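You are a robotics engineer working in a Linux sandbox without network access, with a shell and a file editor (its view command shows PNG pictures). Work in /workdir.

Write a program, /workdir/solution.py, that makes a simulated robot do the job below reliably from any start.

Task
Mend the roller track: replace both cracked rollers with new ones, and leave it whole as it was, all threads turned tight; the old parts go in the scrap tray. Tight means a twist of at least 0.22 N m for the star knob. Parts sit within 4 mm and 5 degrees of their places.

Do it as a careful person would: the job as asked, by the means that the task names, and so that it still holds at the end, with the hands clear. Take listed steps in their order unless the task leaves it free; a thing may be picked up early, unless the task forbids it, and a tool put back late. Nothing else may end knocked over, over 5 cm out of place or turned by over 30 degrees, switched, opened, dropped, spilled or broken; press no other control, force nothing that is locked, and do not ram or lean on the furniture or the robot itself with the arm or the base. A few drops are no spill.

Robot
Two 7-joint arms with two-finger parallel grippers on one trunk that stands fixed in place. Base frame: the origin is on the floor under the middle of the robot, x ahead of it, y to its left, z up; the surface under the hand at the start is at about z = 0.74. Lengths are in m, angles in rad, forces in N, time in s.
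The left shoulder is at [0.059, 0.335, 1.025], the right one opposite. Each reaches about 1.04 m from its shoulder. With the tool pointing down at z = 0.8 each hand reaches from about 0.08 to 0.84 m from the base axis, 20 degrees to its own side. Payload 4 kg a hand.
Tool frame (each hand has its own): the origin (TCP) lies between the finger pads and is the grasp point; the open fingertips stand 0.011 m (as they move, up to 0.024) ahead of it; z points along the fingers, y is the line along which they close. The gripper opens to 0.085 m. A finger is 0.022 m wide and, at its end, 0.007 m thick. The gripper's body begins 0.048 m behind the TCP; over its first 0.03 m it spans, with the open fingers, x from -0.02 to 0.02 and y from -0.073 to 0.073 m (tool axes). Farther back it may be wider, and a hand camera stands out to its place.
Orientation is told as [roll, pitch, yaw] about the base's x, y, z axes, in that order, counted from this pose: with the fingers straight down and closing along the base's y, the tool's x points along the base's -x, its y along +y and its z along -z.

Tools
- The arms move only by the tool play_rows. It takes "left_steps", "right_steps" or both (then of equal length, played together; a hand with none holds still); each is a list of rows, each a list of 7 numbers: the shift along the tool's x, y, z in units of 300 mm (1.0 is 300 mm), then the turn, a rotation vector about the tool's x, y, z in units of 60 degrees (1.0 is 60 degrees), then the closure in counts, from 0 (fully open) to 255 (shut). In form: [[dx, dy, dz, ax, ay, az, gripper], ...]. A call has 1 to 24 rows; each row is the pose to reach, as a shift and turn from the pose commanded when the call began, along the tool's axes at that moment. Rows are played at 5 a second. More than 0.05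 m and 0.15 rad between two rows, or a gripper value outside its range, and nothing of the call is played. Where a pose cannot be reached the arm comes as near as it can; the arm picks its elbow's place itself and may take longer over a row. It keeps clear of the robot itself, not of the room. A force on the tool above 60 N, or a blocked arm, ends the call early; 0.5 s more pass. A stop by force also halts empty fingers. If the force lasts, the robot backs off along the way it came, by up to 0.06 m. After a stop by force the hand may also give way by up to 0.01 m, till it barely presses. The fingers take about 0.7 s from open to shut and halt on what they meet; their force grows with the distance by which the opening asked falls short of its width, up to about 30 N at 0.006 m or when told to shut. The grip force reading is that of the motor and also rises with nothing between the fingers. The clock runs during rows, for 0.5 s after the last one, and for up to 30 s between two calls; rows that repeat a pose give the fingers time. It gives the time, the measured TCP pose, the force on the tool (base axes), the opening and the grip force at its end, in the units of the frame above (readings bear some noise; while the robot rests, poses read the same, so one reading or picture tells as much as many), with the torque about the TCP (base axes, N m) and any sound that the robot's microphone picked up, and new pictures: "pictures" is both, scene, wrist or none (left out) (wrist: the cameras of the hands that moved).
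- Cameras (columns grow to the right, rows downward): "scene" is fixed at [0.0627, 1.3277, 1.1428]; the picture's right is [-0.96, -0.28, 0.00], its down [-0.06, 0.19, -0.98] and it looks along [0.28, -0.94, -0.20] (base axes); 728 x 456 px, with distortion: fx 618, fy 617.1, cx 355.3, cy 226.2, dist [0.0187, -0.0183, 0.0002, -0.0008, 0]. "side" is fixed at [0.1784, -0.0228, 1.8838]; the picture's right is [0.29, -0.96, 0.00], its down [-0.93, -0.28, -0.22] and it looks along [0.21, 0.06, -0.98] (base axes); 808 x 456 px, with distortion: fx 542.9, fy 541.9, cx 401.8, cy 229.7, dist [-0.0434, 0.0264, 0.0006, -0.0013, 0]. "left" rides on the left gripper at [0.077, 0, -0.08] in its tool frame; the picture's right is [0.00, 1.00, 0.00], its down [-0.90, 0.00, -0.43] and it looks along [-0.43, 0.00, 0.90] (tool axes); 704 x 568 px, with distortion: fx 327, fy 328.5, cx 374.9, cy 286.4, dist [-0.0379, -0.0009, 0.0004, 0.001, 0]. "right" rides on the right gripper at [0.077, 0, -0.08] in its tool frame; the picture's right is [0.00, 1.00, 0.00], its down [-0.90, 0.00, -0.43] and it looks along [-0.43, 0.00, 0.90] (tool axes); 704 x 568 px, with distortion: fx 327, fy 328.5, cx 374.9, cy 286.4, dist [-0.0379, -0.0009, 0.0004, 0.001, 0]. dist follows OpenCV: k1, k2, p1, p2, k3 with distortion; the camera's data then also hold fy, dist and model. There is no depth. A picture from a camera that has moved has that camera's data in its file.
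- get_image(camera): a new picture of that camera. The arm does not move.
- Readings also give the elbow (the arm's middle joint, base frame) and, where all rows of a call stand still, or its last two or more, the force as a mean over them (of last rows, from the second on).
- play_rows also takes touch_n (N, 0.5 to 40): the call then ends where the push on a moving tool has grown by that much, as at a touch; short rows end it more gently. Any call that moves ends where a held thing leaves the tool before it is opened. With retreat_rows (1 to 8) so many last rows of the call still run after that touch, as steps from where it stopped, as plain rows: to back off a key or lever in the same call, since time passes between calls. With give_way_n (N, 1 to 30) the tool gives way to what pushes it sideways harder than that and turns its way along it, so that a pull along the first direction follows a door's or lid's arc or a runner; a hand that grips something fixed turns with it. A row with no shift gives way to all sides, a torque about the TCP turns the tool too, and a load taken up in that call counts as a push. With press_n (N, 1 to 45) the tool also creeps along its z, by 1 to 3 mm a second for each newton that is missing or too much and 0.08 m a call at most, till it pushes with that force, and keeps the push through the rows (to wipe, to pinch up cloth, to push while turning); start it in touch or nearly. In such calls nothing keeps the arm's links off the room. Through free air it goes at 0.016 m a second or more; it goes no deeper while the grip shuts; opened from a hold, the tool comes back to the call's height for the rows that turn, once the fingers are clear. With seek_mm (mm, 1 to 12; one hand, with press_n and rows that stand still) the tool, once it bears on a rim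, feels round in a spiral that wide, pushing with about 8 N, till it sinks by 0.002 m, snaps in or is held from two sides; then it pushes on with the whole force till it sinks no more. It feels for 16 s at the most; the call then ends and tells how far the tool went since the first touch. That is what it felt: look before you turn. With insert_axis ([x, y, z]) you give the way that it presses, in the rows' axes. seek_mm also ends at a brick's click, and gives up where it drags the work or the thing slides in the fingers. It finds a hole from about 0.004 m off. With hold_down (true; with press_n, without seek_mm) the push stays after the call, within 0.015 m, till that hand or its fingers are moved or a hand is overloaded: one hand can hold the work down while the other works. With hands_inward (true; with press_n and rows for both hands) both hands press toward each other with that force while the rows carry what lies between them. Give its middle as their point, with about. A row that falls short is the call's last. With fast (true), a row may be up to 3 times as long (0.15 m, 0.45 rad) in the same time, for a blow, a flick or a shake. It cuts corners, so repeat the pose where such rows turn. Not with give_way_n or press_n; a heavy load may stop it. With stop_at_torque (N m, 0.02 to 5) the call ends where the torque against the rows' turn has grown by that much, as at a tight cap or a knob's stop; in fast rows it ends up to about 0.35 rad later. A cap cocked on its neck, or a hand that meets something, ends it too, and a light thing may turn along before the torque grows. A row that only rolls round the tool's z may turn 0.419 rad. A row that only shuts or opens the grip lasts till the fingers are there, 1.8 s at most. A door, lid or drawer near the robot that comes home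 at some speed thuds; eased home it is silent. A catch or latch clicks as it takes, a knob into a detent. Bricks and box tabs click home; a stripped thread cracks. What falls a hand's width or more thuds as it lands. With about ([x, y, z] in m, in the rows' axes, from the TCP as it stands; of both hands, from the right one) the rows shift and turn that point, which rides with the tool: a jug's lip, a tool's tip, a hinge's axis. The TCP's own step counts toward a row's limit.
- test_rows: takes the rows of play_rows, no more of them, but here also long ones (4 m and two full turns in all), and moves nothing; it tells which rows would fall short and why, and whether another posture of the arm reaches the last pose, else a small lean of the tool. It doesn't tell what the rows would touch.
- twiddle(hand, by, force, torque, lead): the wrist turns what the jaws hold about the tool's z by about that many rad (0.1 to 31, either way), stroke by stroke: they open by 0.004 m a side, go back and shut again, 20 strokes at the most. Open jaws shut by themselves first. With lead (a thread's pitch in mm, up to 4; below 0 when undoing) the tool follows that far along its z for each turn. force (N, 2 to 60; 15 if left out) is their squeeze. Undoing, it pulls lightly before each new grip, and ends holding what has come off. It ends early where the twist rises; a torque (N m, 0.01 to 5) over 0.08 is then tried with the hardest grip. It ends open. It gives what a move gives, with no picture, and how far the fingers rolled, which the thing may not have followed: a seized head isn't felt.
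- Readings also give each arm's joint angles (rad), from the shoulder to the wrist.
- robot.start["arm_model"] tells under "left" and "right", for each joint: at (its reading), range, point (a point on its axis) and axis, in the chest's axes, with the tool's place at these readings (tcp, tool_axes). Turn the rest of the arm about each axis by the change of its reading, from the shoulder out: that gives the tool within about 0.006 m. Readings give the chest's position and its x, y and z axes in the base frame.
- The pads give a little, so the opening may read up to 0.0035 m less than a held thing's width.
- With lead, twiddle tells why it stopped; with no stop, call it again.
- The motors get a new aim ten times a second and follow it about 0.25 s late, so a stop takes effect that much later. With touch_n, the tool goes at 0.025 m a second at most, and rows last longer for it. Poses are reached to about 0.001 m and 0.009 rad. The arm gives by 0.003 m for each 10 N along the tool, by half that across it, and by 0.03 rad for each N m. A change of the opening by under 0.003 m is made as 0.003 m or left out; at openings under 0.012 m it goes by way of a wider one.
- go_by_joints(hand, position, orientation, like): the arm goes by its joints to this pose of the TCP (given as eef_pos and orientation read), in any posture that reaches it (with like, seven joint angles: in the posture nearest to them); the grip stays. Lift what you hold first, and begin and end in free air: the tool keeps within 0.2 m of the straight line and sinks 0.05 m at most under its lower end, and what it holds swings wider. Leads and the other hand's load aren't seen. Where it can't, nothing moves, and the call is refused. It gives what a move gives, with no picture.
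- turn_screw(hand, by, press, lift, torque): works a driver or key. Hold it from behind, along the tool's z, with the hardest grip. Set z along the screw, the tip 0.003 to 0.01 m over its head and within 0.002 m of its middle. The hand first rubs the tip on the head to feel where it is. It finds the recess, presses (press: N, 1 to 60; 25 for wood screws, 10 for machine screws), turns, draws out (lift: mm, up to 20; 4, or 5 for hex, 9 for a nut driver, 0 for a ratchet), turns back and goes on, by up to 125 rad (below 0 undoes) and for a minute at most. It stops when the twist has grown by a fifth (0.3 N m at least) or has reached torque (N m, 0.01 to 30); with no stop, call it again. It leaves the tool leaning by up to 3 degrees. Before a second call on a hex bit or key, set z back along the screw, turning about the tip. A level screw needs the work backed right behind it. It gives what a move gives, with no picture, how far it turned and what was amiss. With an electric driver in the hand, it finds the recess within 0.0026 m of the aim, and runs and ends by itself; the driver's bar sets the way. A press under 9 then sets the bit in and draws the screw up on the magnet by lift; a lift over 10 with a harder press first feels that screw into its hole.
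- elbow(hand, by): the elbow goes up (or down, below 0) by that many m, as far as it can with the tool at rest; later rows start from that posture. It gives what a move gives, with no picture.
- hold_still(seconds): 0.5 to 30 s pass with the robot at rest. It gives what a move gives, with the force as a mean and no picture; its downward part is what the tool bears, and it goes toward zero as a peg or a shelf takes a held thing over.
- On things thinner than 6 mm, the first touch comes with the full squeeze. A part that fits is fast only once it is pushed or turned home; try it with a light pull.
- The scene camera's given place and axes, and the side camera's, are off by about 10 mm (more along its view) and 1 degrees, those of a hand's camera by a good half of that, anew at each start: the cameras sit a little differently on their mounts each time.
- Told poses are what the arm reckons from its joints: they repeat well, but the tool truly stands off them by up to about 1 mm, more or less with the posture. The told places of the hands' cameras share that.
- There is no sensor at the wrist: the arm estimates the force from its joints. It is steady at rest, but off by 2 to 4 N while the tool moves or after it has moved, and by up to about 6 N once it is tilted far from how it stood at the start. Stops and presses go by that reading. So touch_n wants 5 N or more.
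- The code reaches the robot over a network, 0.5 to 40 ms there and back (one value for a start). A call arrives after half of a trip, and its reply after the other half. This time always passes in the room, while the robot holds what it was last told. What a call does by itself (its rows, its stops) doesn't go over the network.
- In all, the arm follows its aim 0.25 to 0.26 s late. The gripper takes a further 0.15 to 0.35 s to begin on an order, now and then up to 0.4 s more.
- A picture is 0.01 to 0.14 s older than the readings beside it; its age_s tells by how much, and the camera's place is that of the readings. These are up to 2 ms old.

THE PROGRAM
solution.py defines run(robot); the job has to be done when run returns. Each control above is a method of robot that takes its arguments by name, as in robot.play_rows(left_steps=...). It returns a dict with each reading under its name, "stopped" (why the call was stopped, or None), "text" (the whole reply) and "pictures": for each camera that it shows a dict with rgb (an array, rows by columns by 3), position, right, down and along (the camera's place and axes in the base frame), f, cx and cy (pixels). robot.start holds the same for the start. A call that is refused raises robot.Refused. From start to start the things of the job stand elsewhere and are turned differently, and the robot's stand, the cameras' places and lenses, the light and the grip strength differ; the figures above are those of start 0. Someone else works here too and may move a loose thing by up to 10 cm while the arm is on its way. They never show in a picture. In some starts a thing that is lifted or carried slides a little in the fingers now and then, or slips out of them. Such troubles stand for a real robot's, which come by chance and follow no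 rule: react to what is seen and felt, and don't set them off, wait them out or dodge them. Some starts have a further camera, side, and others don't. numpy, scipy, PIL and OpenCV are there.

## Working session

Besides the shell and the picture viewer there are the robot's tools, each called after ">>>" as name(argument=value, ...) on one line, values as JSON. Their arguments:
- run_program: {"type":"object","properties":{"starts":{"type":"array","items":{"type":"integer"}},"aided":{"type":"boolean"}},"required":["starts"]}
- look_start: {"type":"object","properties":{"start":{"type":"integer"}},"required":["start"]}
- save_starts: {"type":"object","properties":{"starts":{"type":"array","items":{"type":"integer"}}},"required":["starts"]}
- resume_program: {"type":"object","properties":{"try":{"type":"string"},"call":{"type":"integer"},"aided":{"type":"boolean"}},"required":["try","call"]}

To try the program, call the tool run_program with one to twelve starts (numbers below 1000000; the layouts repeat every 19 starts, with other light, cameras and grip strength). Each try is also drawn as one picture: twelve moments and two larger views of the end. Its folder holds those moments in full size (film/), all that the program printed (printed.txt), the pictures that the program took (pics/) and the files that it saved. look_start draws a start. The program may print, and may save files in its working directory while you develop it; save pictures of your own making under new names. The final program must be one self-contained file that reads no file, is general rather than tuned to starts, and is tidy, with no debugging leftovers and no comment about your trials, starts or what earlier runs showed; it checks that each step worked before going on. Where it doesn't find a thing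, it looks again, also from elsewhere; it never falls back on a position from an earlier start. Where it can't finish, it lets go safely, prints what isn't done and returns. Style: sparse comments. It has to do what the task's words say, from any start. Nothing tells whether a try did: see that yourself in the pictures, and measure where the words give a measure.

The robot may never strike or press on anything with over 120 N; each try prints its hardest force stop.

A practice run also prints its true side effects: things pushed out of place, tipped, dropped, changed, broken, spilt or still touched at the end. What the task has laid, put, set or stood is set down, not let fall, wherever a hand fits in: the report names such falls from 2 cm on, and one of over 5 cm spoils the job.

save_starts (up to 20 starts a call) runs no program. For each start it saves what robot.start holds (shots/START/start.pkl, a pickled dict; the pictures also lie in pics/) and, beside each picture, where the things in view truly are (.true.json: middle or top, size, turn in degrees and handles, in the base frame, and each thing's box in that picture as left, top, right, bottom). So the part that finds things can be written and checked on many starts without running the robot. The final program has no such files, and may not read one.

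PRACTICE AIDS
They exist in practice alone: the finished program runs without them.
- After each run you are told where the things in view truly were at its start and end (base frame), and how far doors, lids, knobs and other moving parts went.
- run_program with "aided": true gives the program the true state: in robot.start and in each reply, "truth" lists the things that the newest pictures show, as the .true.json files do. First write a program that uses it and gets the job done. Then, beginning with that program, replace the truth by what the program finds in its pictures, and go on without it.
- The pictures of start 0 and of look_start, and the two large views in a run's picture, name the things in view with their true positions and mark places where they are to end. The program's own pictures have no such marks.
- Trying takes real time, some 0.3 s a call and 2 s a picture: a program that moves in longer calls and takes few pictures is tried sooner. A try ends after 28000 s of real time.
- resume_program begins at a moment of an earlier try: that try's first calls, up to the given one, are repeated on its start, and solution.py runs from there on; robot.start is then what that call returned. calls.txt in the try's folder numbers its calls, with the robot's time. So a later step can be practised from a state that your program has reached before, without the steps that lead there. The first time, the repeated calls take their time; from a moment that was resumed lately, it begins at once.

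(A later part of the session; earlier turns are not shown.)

View /workdir/pics/t.png

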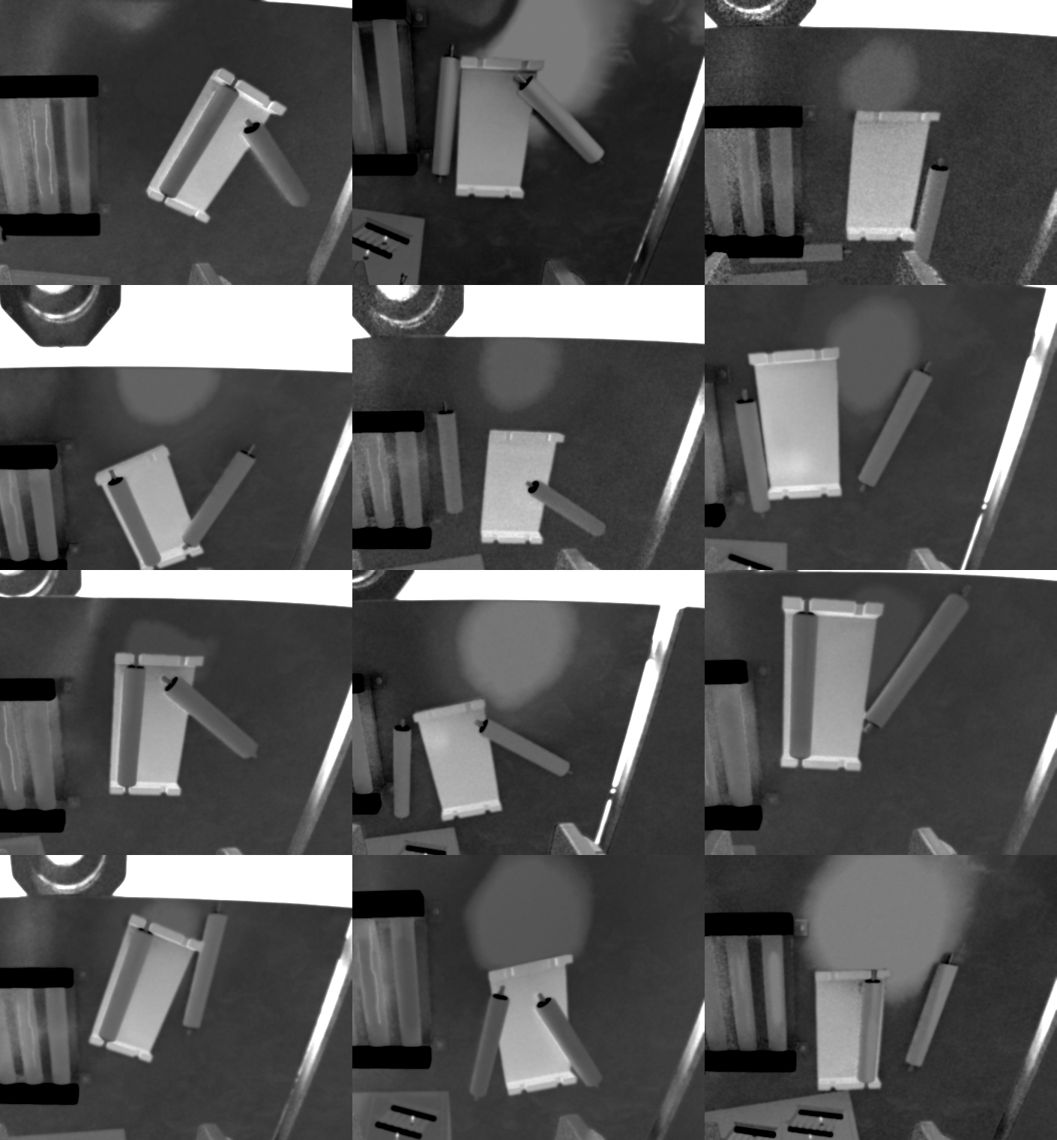

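```bash
cd /workdir; ls; cat lib0.py; echo ------; cat ex6.py
```

```text
ex1.py
ex2.py
ex3.py
ex4.py
ex5.py
ex6.py
fix0L.npy
fix0left.npy
fix0right.npy
fix14left.npy
fix14right.npy
fix16left.npy
fix16right.npy
fix3left.npy
fix3right.npy
lib0.py
mont.py
pics
runs
shots
solution.py
start0
summ.py
t1.py
t2.py
t3.py
t4.py
vis0.py
vis1.py
import numpy as np, cv2, pickle
from scipy.spatial.transform import Rotation as Rot

R0 = np.diag([-1.0, 1.0, -1.0])
Z = np.array([0.0, 0.0, 1.0])

def rot(v):
    return Rot.from_rotvec(v).as_matrix()

def rotvec(R):
    return Rot.from_matrix(R).as_rotvec()

def wrap(a, period=2 * np.pi):
    return (a + period / 2) % period - period / 2

def ori(roll=0.0, pitch=0.0, yaw=0.0):
    return Rot.from_euler('xyz', [roll, pitch, yaw]).as_matrix() @ R0

def split(R):
    """Tool orientation as (lean rotation vector, yaw)."""
    axis = np.cross(-Z, R[:, 2])
    s = np.linalg.norm(axis)
    lean = axis / s * np.arctan2(s, -R[2, 2]) if s > 1e-9 else np.zeros(3)
    F = rot(-lean) @ R @ R0
    return lean, np.arctan2(F[1, 0], F[0, 0])

def join(lean, yaw):
    return rot(lean) @ rot(yaw * Z) @ R0

class Arm:
    def __init__(self, robot, side, model):
        self.robot, self.side = robot, side
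        self.sign = 1 if side == 'left' else -1
        self.chest = np.array(robot.start['chest position'])
        m = model[side]
        self.at, self.limits = np.array(m['at']), np.array(m['range'])
        self.points, self.axes = np.array(m['point']) + self.chest, np.array(m['axis'])
        self.axes /= np.linalg.norm(self.axes, axis=1)[:, None]
        self.tcp0, self.R0 = np.array(m['tcp']) + self.chest, Rot.from_matrix(np.array(m['tool_axes']).T).as_matrix()
        self.shoulder = np.array([*self.points[0, :2], self.points[1, 2]])
        self.grip = 0
        self.read(robot.start); self.sync()
    def read(self, r):
        self.r = r
        self.p = np.array(r[self.side + '_eef_pos'], float)
        self.R = ori(*r[self.side + '_orientation'])
        self.force = np.array(r.get(self.side + '_mean force', r[self.side + '_force']), float)
        self.moment = np.array(r[self.side + '_moment'], float)
        self.width = r[self.side + '_gripper_width']
        self.q = np.array(r[self.side + '_joint angles'])
        return r
    def sync(self):
        self.cp, self.cR = self.p.copy(), self.R.copy()
    def fk(self, q):
        R, t, pts, axs = np.eye(3), np.zeros(3), [], []
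        for a, p, d in zip(self.axes, self.points, q - self.at):
            pts.append(R @ p + t); axs.append(R @ a)
            J = rot(a * d)
            R, t = R @ J, R @ (p - J @ p) + t
        return R @ self.tcp0 + t, R @ self.R0, np.array(pts), np.array(axs)
    def ik(self, p, R, q, swing=-0.5):
        q = q.copy()
        for _ in range(60):
            tp, tR, pts, axs = self.fk(q)
            J = np.vstack([np.cross(axs, tp - pts).T, axs.T, np.eye(7)[2] * 0.2])
            e = np.r_[p - tp, rotvec(R @ tR.T), 0.2 * (swing - q[2])]
            if np.abs(e).max() < 1e-4: break
            d = J.T @ np.linalg.solve(J @ J.T + 1e-4 * np.eye(7), e)
            q += d * min(1, 0.3 / np.abs(d).max())
        q[6] = wrap(q[6])
        return q, np.abs(e[:6]).max()
    def azimuth(self, p):
        return np.arctan2(p[1] - self.shoulder[1], p[0] - self.shoulder[0])
    def row(self, p, R, g):
        d = self.cR.T @ (p - self.cp) / 0.3
        a = rotvec(self.cR.T @ R) / np.radians(60)
        return [*map(float, d), *map(float, a), float(g)]
    def play(self, poses, **kw):
        rows = [self.row(*q) for q in poses]
        r = self.read(self.robot.play_rows(**{self.side + '_steps': rows}, **kw))
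        self.short = 'out of reach' in r['text']
        if r['stopped'] or self.short or 'press_n' in kw or 'give_way_n' in kw: self.sync()
        else: self.cp, self.cR = poses[-1][0].copy(), poses[-1][1].copy()
        self.grip = poses[-1][2]
        return r
    def move(self, p=None, R=None, g=None, step=0.04, turn=0.14, hold=0, free=True, **kw):
        p = self.cp if p is None else np.array(p, float)
        R = self.cR if R is None else R
        g = self.grip if g is None else g
        if free: self.sync()
        p0 = self.cp.copy()
        (l0, y0), (l1, y1) = split(self.cR), split(R)
        dy = wrap(y1 - y0)
        j7 = self.q[6] + self.sign * (self.azimuth(p) - self.azimuth(p0) - dy)
        if abs(j7) > np.pi and abs(dy) > 0.3: dy += self.sign * 2 * np.pi * np.sign(j7)
        n = int(max(1, np.ceil(np.linalg.norm(p - p0) / step), np.ceil(np.hypot(dy, np.linalg.norm(l1 - l0)) / turn)))
        poses = [(p0 + (p - p0) * t, join(l0 + (l1 - l0) * t, y0 + dy * t), g) for t in np.arange(1, n + 1) / n]
        poses += [poses[-1]] * hold
        while poses:
            r = self.play(poses[:20], **kw); poses = poses[20:]
            if r['stopped'] or self.short: break
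        if self.short: print('SHORT', [l for l in r['text'].split('\n') if 'reach' in l])
        return r
    def jump(self, p, R, swing=-0.5):
        q, err = self.ik(np.array(p, float), R, np.array([0.0, 0.5, -0.5, 1.5, 0.3, 1.2, 0.0]), swing)
        r = self.read(self.robot.go_by_joints(hand=self.side, position=[float(v) for v in p], orientation=[float(v) for v in Rot.from_matrix(R @ R0).as_euler('xyz')], like=[float(v) for v in q]))
        print('jump', q.round(2), err, self.q, self.p - p)
        self.sync()
        return r
    def look(self):
        return self.robot.get_image(camera=self.side)['pictures'][self.side]

def brief(r, side, tag=''):
    keep = [l.replace(side + '_', '') for l in r['text'].split('\n') if not l.startswith(('right_' if side == 'left' else 'left_', 'chest')) and 'elbow' not in l and 'allow a turn' not in l]
    print(tag, ' | '.join(keep))

def truth(robot, *names, cam='side'):
    r = robot.get_image(camera=cam)
    for t in r['truth']:
        if any(n in t['name'] for n in names): print('   T', t['name'], t.get('centre'), t['yaw'], t.get('tilt'), t.get('foot_top_z'))

def arms(robot):
    model = robot.start.get('arm_model') or pickle.load(open('/workdir/shots/0/start.pkl', 'rb'))['arm_model']
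    return Arm(robot, 'left', model), Arm(robot, 'right', model)
------

def view_pose(arm, target, height, yaw):
    to = arm.shoulder - target
    axis = np.cross(Z, to); axis /= np.linalg.norm(axis)
    for lean in np.arange(0, 0.7, 0.04):
        R = join(axis * lean, yaw)
        p = target - R[:, 2] * height - R[:, 0] * 0.02
        if np.linalg.norm(p - R[:, 2] * 0.31 - arm.shoulder) < 0.70: break
    return p, R

def run(robot):
    L, A = arms(robot)
    c = np.mean([t['centre'] for t in robot.start['truth'] if t['name'] == 'guide rail'], 0)
    log = []
    def shot(arm, target, h, yaw, tag):
        p, R = view_pose(arm, target, h, yaw)
        r = arm.move(p, R, hold=1)
        pic = arm.look()
        log.append((arm.side, tag, pic, arm.p, arm.R, arm.q, p, R))
        print(arm.side, tag, r['time_s'], arm.q, (arm.p - p).round(4))
    L.jump([0.40, 0.45, 1.08], ori(yaw=np.pi))
    for arm in (A, L):
        s = arm.sign
        p, R = view_pose(arm, c, 0.19, 0)
        arm.jump(p, R)
        for k, h in enumerate((0.19, 0.12, 0.19, 0.12)):
            shot(arm, c, h, s * k * np.pi / 2, 'cal')
        for dx in (-0.1, 0.1):
            for yaw in (np.pi, np.pi / 2):
                shot(arm, c + [dx, 0, 0], 0.09, yaw, 'near')
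        if arm is A:
            shot(A, c + [0, -0.31, -0.05], 0.25, np.pi, 'tray')
            A.move([0.4, -0.45, 1.08], ori(yaw=np.pi))
    shot(L, c + [0.03, 0.3, -0.05], 0.33, np.pi, 'spare')
    shot(L, c + [0.03, 0.3, -0.05], 0.33, np.pi / 2, 'spare')
    shot(L, c + [0.03, 0.36, -0.05], 0.33, -np.pi / 2, 'spare')
    pickle.dump((c, log), open('log.pkl', 'wb'))
```

```bash
cd /workdir; cat vis0.py; echo ------; cat vis1.py; echo ------; cat t2.py; echo -----; cat mont.py; echo ----; cat summ.py
```

```text
import numpy as np, cv2, json, pickle, glob
from PIL import Image
def loadpic(f):
    d=json.load(open(f[:-4]+'.json'))
    d={k:(np.array(v) if isinstance(v,list) else v) for k,v in d.items()}
    d['rgb']=np.array(Image.open(f).convert('RGB')); return d
def project(pic,P):
    P=np.asarray(P,float)
    Rm=np.array([pic['right'],pic['down'],pic['along']])
    c=(P-pic['position'])@Rm.T
    z=np.maximum(c[...,2],1e-3)
    x,y=c[...,0]/z,c[...,1]/z
    k1,k2,p1,p2,k3=pic['dist']
    r2=np.minimum(x*x+y*y,4)
    g=1+r2*(k1+r2*(k2+r2*k3))
    return np.stack([pic['f']*(x*g+2*p1*x*y+p2*(r2+2*x*x))+pic['cx'],pic['fy']*(y*g+p1*(r2+2*y*y)+2*p2*x*y)+pic['cy']],-1)
def ortho(pic,x0,x1,y0,y1,z,res):
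    X,Y=np.meshgrid(np.arange(x1,x0,-res),np.arange(y1,y0,-res),indexing='ij')
    uv=project(pic,np.stack([X,Y,np.full_like(X,z)],-1)).astype(np.float32)
    return cv2.remap(pic['rgb'],uv[...,0],uv[...,1],cv2.INTER_CUBIC)
def things(s):
    th={}
    for f in glob.glob(f'/workdir/shots/{s}/pics/*.true.json'):
        for t in json.load(open(f))['things']:
            th[(t['name'],tuple(t.get('centre',t.get('top'))))]=t
    return list(th.values())
def trackc(s):
    return np.mean([t['centre'] for t in things(s) if t['name']=='guide rail'],0)[:2]
------
from lib0 import *
from vis0 import loadpic, things, trackc
from scipy.optimize import least_squares
from scipy import ndimage as ndi
from PIL import Image

class View:
    def __init__(self, pic, fix=np.zeros(6)):
        self.rgb = pic['rgb'].astype(np.float32)
        self.told = np.array(pic['position'], float), Rot.from_matrix(np.array([pic['right'], pic['down'], pic['along']])).as_matrix()
        self.f, self.c, self.dist = np.array([pic['f'], pic['fy']]), np.array([pic['cx'], pic['cy']]), pic['dist']
        self.mount(fix)
    def mount(self, fix):
        self.pos, self.R = self.told[0] + self.told[1].T @ fix[:3], rot(fix[3:]) @ self.told[1]
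    def project(self, P):
        c = (P - self.pos) @ self.R.T
        z = np.maximum(c[..., 2], 1e-3)
        x, y = c[..., 0] / z, c[..., 1] / z
        k1, k2, p1, p2, k3 = self.dist
        r2 = np.minimum(x * x + y * y, 4)
        g = 1 + r2 * (k1 + r2 * (k2 + r2 * k3))
        return np.stack([x * g + 2 * p1 * x * y + p2 * (r2 + 2 * x * x), y * g + p1 * (r2 + 2 * y * y) + 2 * p2 * x * y], -1) * self.f + self.c
    def sample(self, uv, img=None):
        uv = uv.astype(np.float32)
        return cv2.remap(self.rgb if img is None else img, uv[..., 0], uv[..., 1], cv2.INTER_LINEAR, borderMode=cv2.BORDER_REPLICATE)
    def ortho(self, x0, x1, y0, y1, z, res):
        X, Y = np.meshgrid(np.arange(x0, x1, res), np.arange(y0, y1, res), indexing='ij')
        return self.sample(self.project(np.stack([X, Y, np.full_like(X, z)], -1)))

def blue(c):
    return (c[..., 2] - np.maximum(c[..., 0], 0.8 * c[..., 1])) / (c[..., 2] + 15)

def box_outline(half, eye, gap=0.004):
    P, T, O = [], [], []
    E = np.eye(3)
    for k in range(3):
        i, j = (k + 1) % 3, (k + 2) % 3
        s = np.linspace(-1, 1, int(2 * half[k] / gap * (1 if half[k] > 0.05 else 2)) + 2)[1:-1] * half[k]
        for a in (-1, 1):
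            for b in (-1, 1):
                if (a * eye[i] > half[i]) != (b * eye[j] > half[j]):
                    P.append(a * half[i] * E[i] + b * half[j] * E[j] + s[:, None] * E[k])
                    T.append(np.tile(E[k], (len(s), 1)))
                    O.append(np.tile(a * E[i] + b * E[j], (len(s), 1)))
    return np.vstack(P), np.vstack(T), np.vstack(O)

def find_edges(view, P, T, O, score, reach):
    uv = view.project(P)
    t = view.project(P + 1e-4 * T) - uv
    n = np.stack([t[:, 1], -t[:, 0]], -1) / (np.linalg.norm(t, axis=1)[:, None] + 1e-12)
    n *= np.sign(((view.project(P + 1e-4 * O) - uv) * n).sum(1))[:, None]
    h, w = view.rgb.shape[:2]
    s = np.arange(-reach - 4, reach + 4.1, 0.5)
    line = uv[:, None] + s[None, :, None] * n[:, None]
    tang = np.stack([-n[:, 1], n[:, 0]], -1)[:, None]
    c = sum(view.sample(line + k * tang) for k in (-1, 0, 1)) / 3
    sc = score(c)
    gate = (sc[:, 2:-14] + sc[:, 4:-12]) / 2 - (sc[:, 14:-2] + sc[:, 12:-4]) / 2
    grad = np.linalg.norm(c[:, 9:-7] - c[:, 7:-9], axis=2)
    good = gate > 0.22
    k = np.argmax(np.where(good, grad * gate, 0) * np.exp(-0.5 * (s[8:-8] / (reach + 1)) ** 2), 1)
    i = np.arange(len(P))
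    d = c[i, k + 8 + 4] - c[i, k + 8 - 4]
    idx = k[:, None] + 8 + np.arange(-4, 5)
    prof = (c[i[:, None], idx] * d[:, None]).sum(2)
    g = np.maximum(np.diff(prof, axis=1), 0) ** 2
    off = s[k + 8] + (g * np.arange(-1.75, 1.8, 0.5)).sum(1) / (g.sum(1) + 1e-9)
    q = uv + off[:, None] * n
    ok = good[i, k] & (q > 5).all(1) & (q < [w - 6, h - 6]).all(1)
    return ok, q, n
------
from vis1 import *
import sys
half = np.array([0.0105, 0.16, 0.013])
CAM = Rot.from_matrix(np.array([[0,1,0],[-0.9025,0,-0.4307],[-0.4307,0,0.9025]])).as_matrix()
def place(x, P, side):
    return (P + [side * 0.1, 0, 0]) @ rot(x[9] * Z).T + x[6:9]
def ba(V, c):
    x = np.r_[np.zeros(6), c, 0]
    for reach in (20, 10, 5, 3):
        obs = []
        for v in V:
            v.mount(x[:6])
            for side in (-1, 1):
                P, T, O = box_outline(half, v.pos - x[6:9] - [side * 0.1, 0, 0])
                ok, q, n = find_edges(v, place(x, P, side), T, O, blue, reach)
                if reach < 6: ok &= P[:, 2] > -0.0129
                obs.append((v, side, P[ok], q[ok], n[ok]))
        def res(x, only=None):
            out = []
            for v in V: v.mount(x[:6])
            for v, side, P, q, n in obs:
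                if only is None or v is only: out.append(((v.project(place(x, P, side)) - q) * n).sum(1))
            return np.concatenate(out)
        x = least_squares(res, x, loss='cauchy', f_scale=max(0.5, reach / 5), x_scale=1e-3).x
    per = []
    for v in V:
        d = least_squares(lambda d: res(np.r_[x[:6], x[6:] + d], v), np.zeros(4), loss='cauchy', f_scale=0.5, x_scale=1e-3).x
        per.append(((x[6:] + d - np.r_[c, 0]) * 1000).round(1))
    return x, np.median(np.abs(res(x))), np.array(per)
np.set_printoptions(suppress=True, linewidth=200)
for s in (0, 3, 14, 16):
    c, log = pickle.load(open(f'runs/008_start{s}/log.pkl', 'rb'))
    for side in ('right', 'left'):
        rec = [l for l in log if l[0] == side and l[1] in ('cal', 'near')]
        off = np.array([l[4].T @ (l[2]['position'] - l[3]) for l in rec]) * 1000
        print(s, side, 'cam in tool', off.mean(0).round(2), off.std(0).round(2))
        for mode in ('cam', 'tcp'):
            V = [View(l[2]) for l in rec]
            if mode == 'tcp':
                for v, l in zip(V, rec): v.told = l[3] + l[4] @ [0.077, 0, -0.08], CAM @ l[4].T
            x, m, per = ba(V, c)
            print('  ', mode, (x[:6] * 1000).round(1), ((x[6:] - np.r_[c, 0]) * 1000).round(2), m.round(2), per.std(0).round(2))
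            if mode == 'cam':
                np.save(f'fix{s}{side}.npy', x[:6])
                x, m, per = ba(V[:4], c)
                print('   cam4', (x[:6] * 1000).round(1), ((x[6:] - np.r_[c, 0]) * 1000).round(2), m.round(2), per.std(0).round(2))
-----
import sys
from PIL import Image, ImageDraw
def mont(files,out,cols=2,scale=1.0,crop=None):
    ims=[]
    for f in files:
        im=Image.open(f).convert('RGB')
        if crop: im=im.crop(crop)
        im=im.resize((int(im.width*scale),int(im.height*scale)),Image.LANCZOS)
        ImageDraw.Draw(im).text((3,3),f.split('/')[-1],fill=(255,255,0)); ims.append(im)
    w=max(i.width for i in ims);h=max(i.height for i in ims)
    W=Image.new('RGB',(w*cols,h*((len(ims)+cols-1)//cols)))
    for i,im in enumerate(ims): W.paste(im,(i%cols*w,i//cols*h))
    W.save(out)
if __name__=='__main__':
    a=sys.argv[1:]
    crop=None
    if a[2]!='-': crop=tuple(map(int,a[2].split(',')))
    mont(a[3:],'/workdir/pics/t.png',int(a[0]),float(a[1]),crop)
----
import json,glob,pickle,sys
for s in map(int,sys.argv[1:]):
    th={}
    for f in glob.glob(f'shots/{s}/pics/*.true.json'):
        for t in json.load(open(f))['things']:
            c=t.get('centre',t.get('top'))
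            th[(t['name'],tuple(c))]=t
    d=pickle.load(open(f'shots/{s}/start.pkl','rb'))
    print('==',s,list(d['pictures']),d['left_eef_pos'],d['right_eef_pos'],d['chest position'])
    for k in sorted(th):
        t=th[k]; print('  ',k[0],k[1],t['size'],t['yaw'],t.get('tilt'),t.get('foot_top_z'))
```

View /workdir/start0/pics/000_side.png

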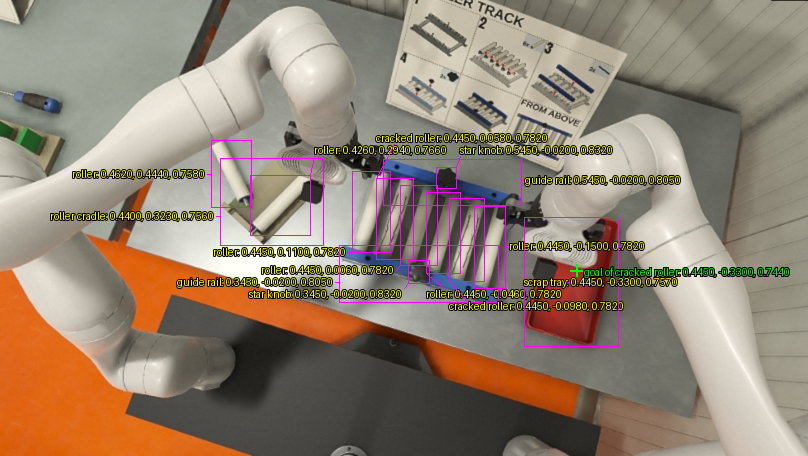

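```bash
cd /workdir; python3 summ.py 0 3 6 14 16; cat t3.py; echo ----; cat t4.py; ls runs runs/008_start0 runs/008_start0/pics
```

```text
== 0 ['scene', 'right', 'left', 'side'] [0.4356, 0.1468, 1.077] [0.4225, -0.1799, 1.0788] [-0.0001, -0.0001, 1.0247]
   cracked roller (0.445, -0.098, 0.782) [0.029, 0.212, 0.029] -90.0 0 [0.767, 0.797]
   cracked roller (0.445, 0.058, 0.782) [0.029, 0.212, 0.029] -90.0 0 [0.767, 0.797]
   guide rail (0.345, -0.02, 0.805) [0.32, 0.021, 0.026] -90.0 0 [0.792, 0.818]
   guide rail (0.545, -0.02, 0.805) [0.32, 0.021, 0.026] -90.0 0 [0.792, 0.818]
   roller (0.426, 0.294, 0.766) [0.029, 0.212, 0.029] -115.0 0 [0.751, 0.781]
   roller (0.445, -0.15, 0.782) [0.029, 0.212, 0.029] -90.0 0 [0.767, 0.797]
   roller (0.445, -0.046, 0.782) [0.029, 0.212, 0.029] -90.0 0 [0.767, 0.797]
   roller (0.445, 0.006, 0.782) [0.029, 0.212, 0.029] -90.0 0 [0.767, 0.797]
   roller (0.445, 0.11, 0.782) [0.029, 0.212, 0.029] -90.0 0 [0.767, 0.797]
   roller (0.462, 0.444, 0.758) [0.029, 0.212, 0.029] 135.0 2 [0.739, 0.776]
   roller cradle (0.44, 0.323, 0.756) [0.12, 0.212, 0.032] -115.0 0 [0.74, 0.772]
   scrap tray (0.445, -0.33, 0.757) [0.14, 0.27, 0.035] -90.0 0 [0.74, 0.775]
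   star knob (0.345, -0.02, 0.832) [0.041, 0.036, 0.029] -90.0 0 [0.818, 0.847]
   star knob (0.545, -0.02, 0.832) [0.041, 0.036, 0.029] -90.0 0 [0.818, 0.847]
   track scrap (0.445, -0.33, 0.744) [0.134, 0.264] -90.0 None None
== 3 ['scene', 'right', 'left', 'side'] [0.5031, 0.2062, 1.0565] [0.5165, -0.1691, 1.0346] [0.0001, -0.0, 1.0247]
   cracked roller (0.545, -0.048, 0.782) [0.029, 0.212, 0.029] -90.0 0 [0.767, 0.797]
   cracked roller (0.545, 0.108, 0.782) [0.029, 0.212, 0.029] -90.0 0 [0.767, 0.797]
   guide rail (0.445, 0.03, 0.805) [0.32, 0.021, 0.026] -90.0 0 [0.792, 0.818]
   guide rail (0.645, 0.03, 0.805) [0.32, 0.021, 0.026] -90.0 0 [0.792, 0.818]
   leaflet (0.858, -0.005, 0.873) [0.42, 0.193, 0.265] -84.0 0 [0.74, 1.005]
   roller (0.545, -0.1, 0.782) [0.029, 0.212, 0.029] -90.0 0 [0.767, 0.797]
   roller (0.545, 0.004, 0.782) [0.029, 0.212, 0.029] -90.0 0 [0.767, 0.797]
   roller (0.545, 0.056, 0.782) [0.029, 0.212, 0.029] -90.0 0 [0.767, 0.797]
   roller (0.545, 0.16, 0.782) [0.029, 0.212, 0.029] -90.0 0 [0.767, 0.797]
   roller (0.613, 0.415, 0.755) [0.029, 0.212, 0.029] 90.0 0 [0.74, 0.769]
   roller (0.691, 0.176, 0.755) [0.029, 0.212, 0.029] -177.0 0 [0.74, 0.769]
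   roller cradle (0.545, 0.33, 0.756) [0.12, 0.212, 0.032] -90.0 0 [0.74, 0.772]
   scrap tray (0.545, -0.28, 0.757) [0.14, 0.27, 0.035] -90.0 0 [0.74, 0.775]
   star knob (0.445, 0.03, 0.832) [0.041, 0.036, 0.029] -90.0 0 [0.818, 0.847]
   star knob (0.645, 0.03, 0.832) [0.041, 0.036, 0.029] -90.0 0 [0.818, 0.847]
   track scrap (0.545, -0.28, 0.744) [0.134, 0.264] -90.0 None None
== 6 ['scene', 'right', 'left', 'side'] [0.4182, 0.1907, 1.097] [0.4112, -0.2058, 1.1175] [-0.0, 0.0001, 1.0248]
   cracked roller (0.495, -0.098, 0.782) [0.029, 0.212, 0.029] -90.0 0 [0.767, 0.797]
   cracked roller (0.495, 0.058, 0.782) [0.029, 0.212, 0.029] -90.0 0 [0.767, 0.797]
   guide rail (0.395, -0.02, 0.805) [0.32, 0.021, 0.026] -90.0 0 [0.792, 0.818]
   guide rail (0.595, -0.02, 0.805) [0.32, 0.021, 0.026] -90.0 0 [0.792, 0.818]
   roller (0.477, 0.179, 0.755) [0.029, 0.212, 0.029] -86.0 170 [0.738, 0.772]
   roller (0.495, -0.15, 0.782) [0.029, 0.212, 0.029] -90.0 0 [0.767, 0.797]
   roller (0.495, -0.046, 0.782) [0.029, 0.212, 0.029] -90.0 0 [0.767, 0.797]
   roller (0.495, 0.006, 0.782) [0.029, 0.212, 0.029] -90.0 0 [0.767, 0.797]
   roller (0.495, 0.11, 0.782) [0.029, 0.212, 0.029] -90.0 0 [0.767, 0.797]
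   roller (0.564, 0.404, 0.758) [0.029, 0.212, 0.029] -33.0 2 [0.739, 0.777]
   roller cradle (0.525, 0.302, 0.756) [0.12, 0.212, 0.032] -92.0 0 [0.74, 0.772]
   scrap tray (0.495, -0.33, 0.757) [0.14, 0.27, 0.035] -90.0 0 [0.74, 0.775]
   star knob (0.395, -0.02, 0.832) [0.041, 0.036, 0.029] -90.0 0 [0.818, 0.847]
   star knob (0.595, -0.02, 0.832) [0.041, 0.036, 0.029] -90.0 0 [0.818, 0.847]
   track scrap (0.495, -0.33, 0.744) [0.134, 0.264] -90.0 None None
== 14 ['scene', 'right', 'left', 'side'] [0.5095, 0.4482, 1.0309] [0.4478, -0.1039, 1.0544] [-0.0001, -0.0002, 1.025]
   cracked roller (0.395, 0.002, 0.782) [0.029, 0.212, 0.029] -90.0 0 [0.767, 0.797]
   cracked roller (0.395, 0.158, 0.782) [0.029, 0.212, 0.029] -90.0 0 [0.767, 0.797]
   guide rail (0.295, 0.08, 0.805) [0.32, 0.021, 0.026] -90.0 0 [0.792, 0.818]
   guide rail (0.495, 0.08, 0.805) [0.32, 0.021, 0.026] -90.0 0 [0.792, 0.818]
   leaflet (0.685, 0.155, 0.873) [0.42, 0.193, 0.265] -85.0 0 [0.74, 1.005]
   roller (0.262, 0.302, 0.755) [0.029, 0.212, 0.029] -78.0 0 [0.74, 0.769]
   roller (0.32, 0.365, 0.766) [0.029, 0.212, 0.029] -87.0 0 [0.751, 0.781]
   roller (0.395, -0.05, 0.782) [0.029, 0.212, 0.029] -90.0 0 [0.767, 0.797]
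   roller (0.395, 0.054, 0.782) [0.029, 0.212, 0.029] -90.0 0 [0.767, 0.797]
   roller (0.395, 0.106, 0.782) [0.029, 0.212, 0.029] -90.0 0 [0.767, 0.797]
   roller (0.395, 0.21, 0.782) [0.029, 0.212, 0.029] -90.0 0 [0.767, 0.797]
   roller cradle (0.318, 0.397, 0.756) [0.12, 0.212, 0.032] -87.0 0 [0.74, 0.772]
   scrap tray (0.395, -0.23, 0.757) [0.14, 0.27, 0.035] -90.0 0 [0.74, 0.775]
   star knob (0.295, 0.08, 0.832) [0.041, 0.036, 0.029] -90.0 0 [0.818, 0.847]
   star knob (0.495, 0.08, 0.832) [0.041, 0.036, 0.029] -90.0 0 [0.818, 0.847]
   track scrap (0.395, -0.23, 0.744) [0.134, 0.264] -90.0 None None
== 16 ['scene', 'right', 'left', 'side'] [0.5049, 0.2018, 1.0255] [0.4375, -0.1422, 1.0483] [0.0001, -0.0002, 1.0246]
   cracked roller (0.645, -0.048, 0.782) [0.029, 0.212, 0.029] -90.0 0 [0.767, 0.797]
   cracked roller (0.645, 0.108, 0.782) [0.029, 0.212, 0.029] -90.0 0 [0.767, 0.797]
   guide rail (0.545, 0.03, 0.805) [0.32, 0.021, 0.026] -90.0 0 [0.792, 0.818]
   guide rail (0.745, 0.03, 0.805) [0.32, 0.021, 0.026] -90.0 0 [0.792, 0.818]
   roller (0.643, 0.333, 0.76) [0.029, 0.212, 0.029] 8.0 0 [0.745, 0.774]
   roller (0.645, -0.1, 0.782) [0.029, 0.212, 0.029] -90.0 0 [0.767, 0.797]
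   roller (0.645, 0.004, 0.782) [0.029, 0.212, 0.029] -90.0 0 [0.767, 0.797]
   roller (0.645, 0.056, 0.782) [0.029, 0.212, 0.029] -90.0 0 [0.767, 0.797]
   roller (0.645, 0.16, 0.782) [0.029, 0.212, 0.029] -90.0 0 [0.767, 0.797]
   roller (0.785, 0.238, 0.755) [0.029, 0.212, 0.029] 179.0 0 [0.74, 0.769]
   roller cradle (0.615, 0.33, 0.756) [0.12, 0.212, 0.032] -88.0 0 [0.74, 0.772]
   scrap tray (0.645, -0.28, 0.757) [0.14, 0.27, 0.035] -90.0 0 [0.74, 0.775]
   star knob (0.545, 0.03, 0.832) [0.041, 0.036, 0.029] -90.0 0 [0.818, 0.847]
   star knob (0.745, 0.03, 0.832) [0.041, 0.036, 0.029] -90.0 0 [0.818, 0.847]
   track scrap (0.645, -0.28, 0.744) [0.134, 0.264] -90.0 None None
from vis1 import *
np.set_printoptions(suppress=True, linewidth=200)
CAM = Rot.from_matrix(np.array([[0,1,0],[-0.9025,0,-0.4307],[-0.4307,0,0.9025]])).as_matrix()
ims=[]
for s in (0, 3, 14, 16):
    c, log = pickle.load(open(f'runs/008_start{s}/log.pkl', 'rb'))
    for side in ('right', 'left'):
        rec = [l for l in log if l[0] == side]
        d = np.array([rotvec((View(l[2]).told[1].T @ CAM) @ l[4].T) for l in rec]) * 1000
        dt = np.array([rotvec(l[4].T @ (View(l[2]).told[1].T @ CAM)) for l in rec]) * 1000
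        o = np.array([l[2]['position'] - l[3] - l[4] @ [0.077, 0, -0.08] for l in rec]) * 1000
        print(s, side, 'rot base', d.mean(0).round(1), d.std(0).round(1), 'tool', dt.mean(0).round(1), dt.std(0).round(1), 'pos base', o.mean(0).round(2), o.std(0).round(2))
    ims.append(np.hstack([cv2.resize(l[2]['rgb'][:480], None, fx=.66, fy=.66, interpolation=cv2.INTER_AREA) for l in log if l[1]=='spare']))
Image.fromarray(np.vstack(ims)).save('pics/t.png')
----
from vis1 import *
np.set_printoptions(suppress=True, linewidth=200, precision=2)
ims=[]
def lg(c): return np.log(c+8)
for s in range(19):
    v=View(loadpic(f'shots/{s}/pics/000_left.png')); c=trackc(s)
    o=v.ortho(c[0]-.2,c[0]+.2,c[1]+.2,c[1]+.6,0.74,0.004).reshape(-1,3)
    tab=np.median(lg(o)-lg(o).mean(1,keepdims=True),0)
    L=lg(cv2.GaussianBlur(v.rgb,(0,0),1.0))-tab
    Y=(L[...,0]+L[...,1])/2-L[...,2]
    out=[]
    for t in things(s):
        if t['name']=='roller' and t['centre'][2]<0.775:
            a=np.radians(t['yaw']+90); P=np.array(t['centre'])+np.linspace(-.06,.06,30)[:,None]*[np.cos(a),np.sin(a),0]
            uv=v.project(P)[None]
            out.append(('R',np.median(v.sample(uv,Y)).round(2).item(),np.median(v.sample(uv),1)[0].astype(int).tolist()))
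        if t['name']=='roller cradle':
            a=np.radians(t['yaw']+90); P=np.array([*t['centre'][:2],.745])+np.linspace(-.06,.06,30)[:,None]*[np.cos(a),np.sin(a),0]
            uv=v.project(P)[None]
            out.append(('C',np.median(v.sample(uv,Y)).round(2).item(),np.median(v.sample(uv),1)[0].astype(int).tolist()))
    print(s,tab,np.median(o,0).astype(int),[(a,round(b,2),c) for a,b,c in sorted(out)])
    if s in (0,2,3,6,8,11,13,15,17,18,10,5): ims.append(np.clip((Y[:380,234:]+.1)*600,0,255).astype(np.uint8))
Image.fromarray(np.vstack([np.hstack(ims[i:i+3]) for i in range(0,12,3)])).resize((1057,1140)).save('pics/t.png')
runs:
002_start0
003_start0
004_start0
005_start0
006_start0
007_start0
008_start0
008_start14
008_start16
008_start3

runs/008_start0:
calls.txt
film
film.png
log.pkl
pics
printed.txt
solution.py

runs/008_start0/pics:
000_left.json
000_left.png
000_right.json
000_right.png
000_scene.json
000_scene.png
000_side.json
000_side.png
005_right.json
005_right.png
008_right.json
008_right.png
010_right.json
010_right.png
013_right.json
013_right.png
015_right.json
015_right.png
018_right.json
018_right.png
020_right.json
020_right.png
023_right.json
023_right.png
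025_right.json
025_right.png
030_left.json
030_left.png
032_left.json
032_left.png
035_left.json
035_left.png
037_left.json
037_left.png
040_left.json
040_left.png
042_left.json
042_left.png
045_left.json
045_left.png
047_left.json
047_left.png
050_left.json
050_left.png
052_left.json
052_left.png
056_left.json
056_left.png
```

```bash
cd /workdir; ls runs/005_start0/pics | grep png | tr '\n' ' '; python3 mont.py 2 1 0,0,704,420 runs/005_start0/pics/030_*.png runs/005_start0/pics/033_*.png runs/005_start0/pics/041_*.png runs/005_start0/pics/049_*.png runs/005_start0/pics/061_*.png runs/005_start0/pics/069_*.png
```

```text
021_left.png 024_left.png 030_left.png 033_left.png 034_left.png 036_left.png 038_left.png 041_left.png 049_left.png 050_scene.png 052_left.png 055_left.png 058_left.png 059_left.png 061_left.png 063_left.png 067_left.png 069_left.png 071_left.png 073_left.png 
```

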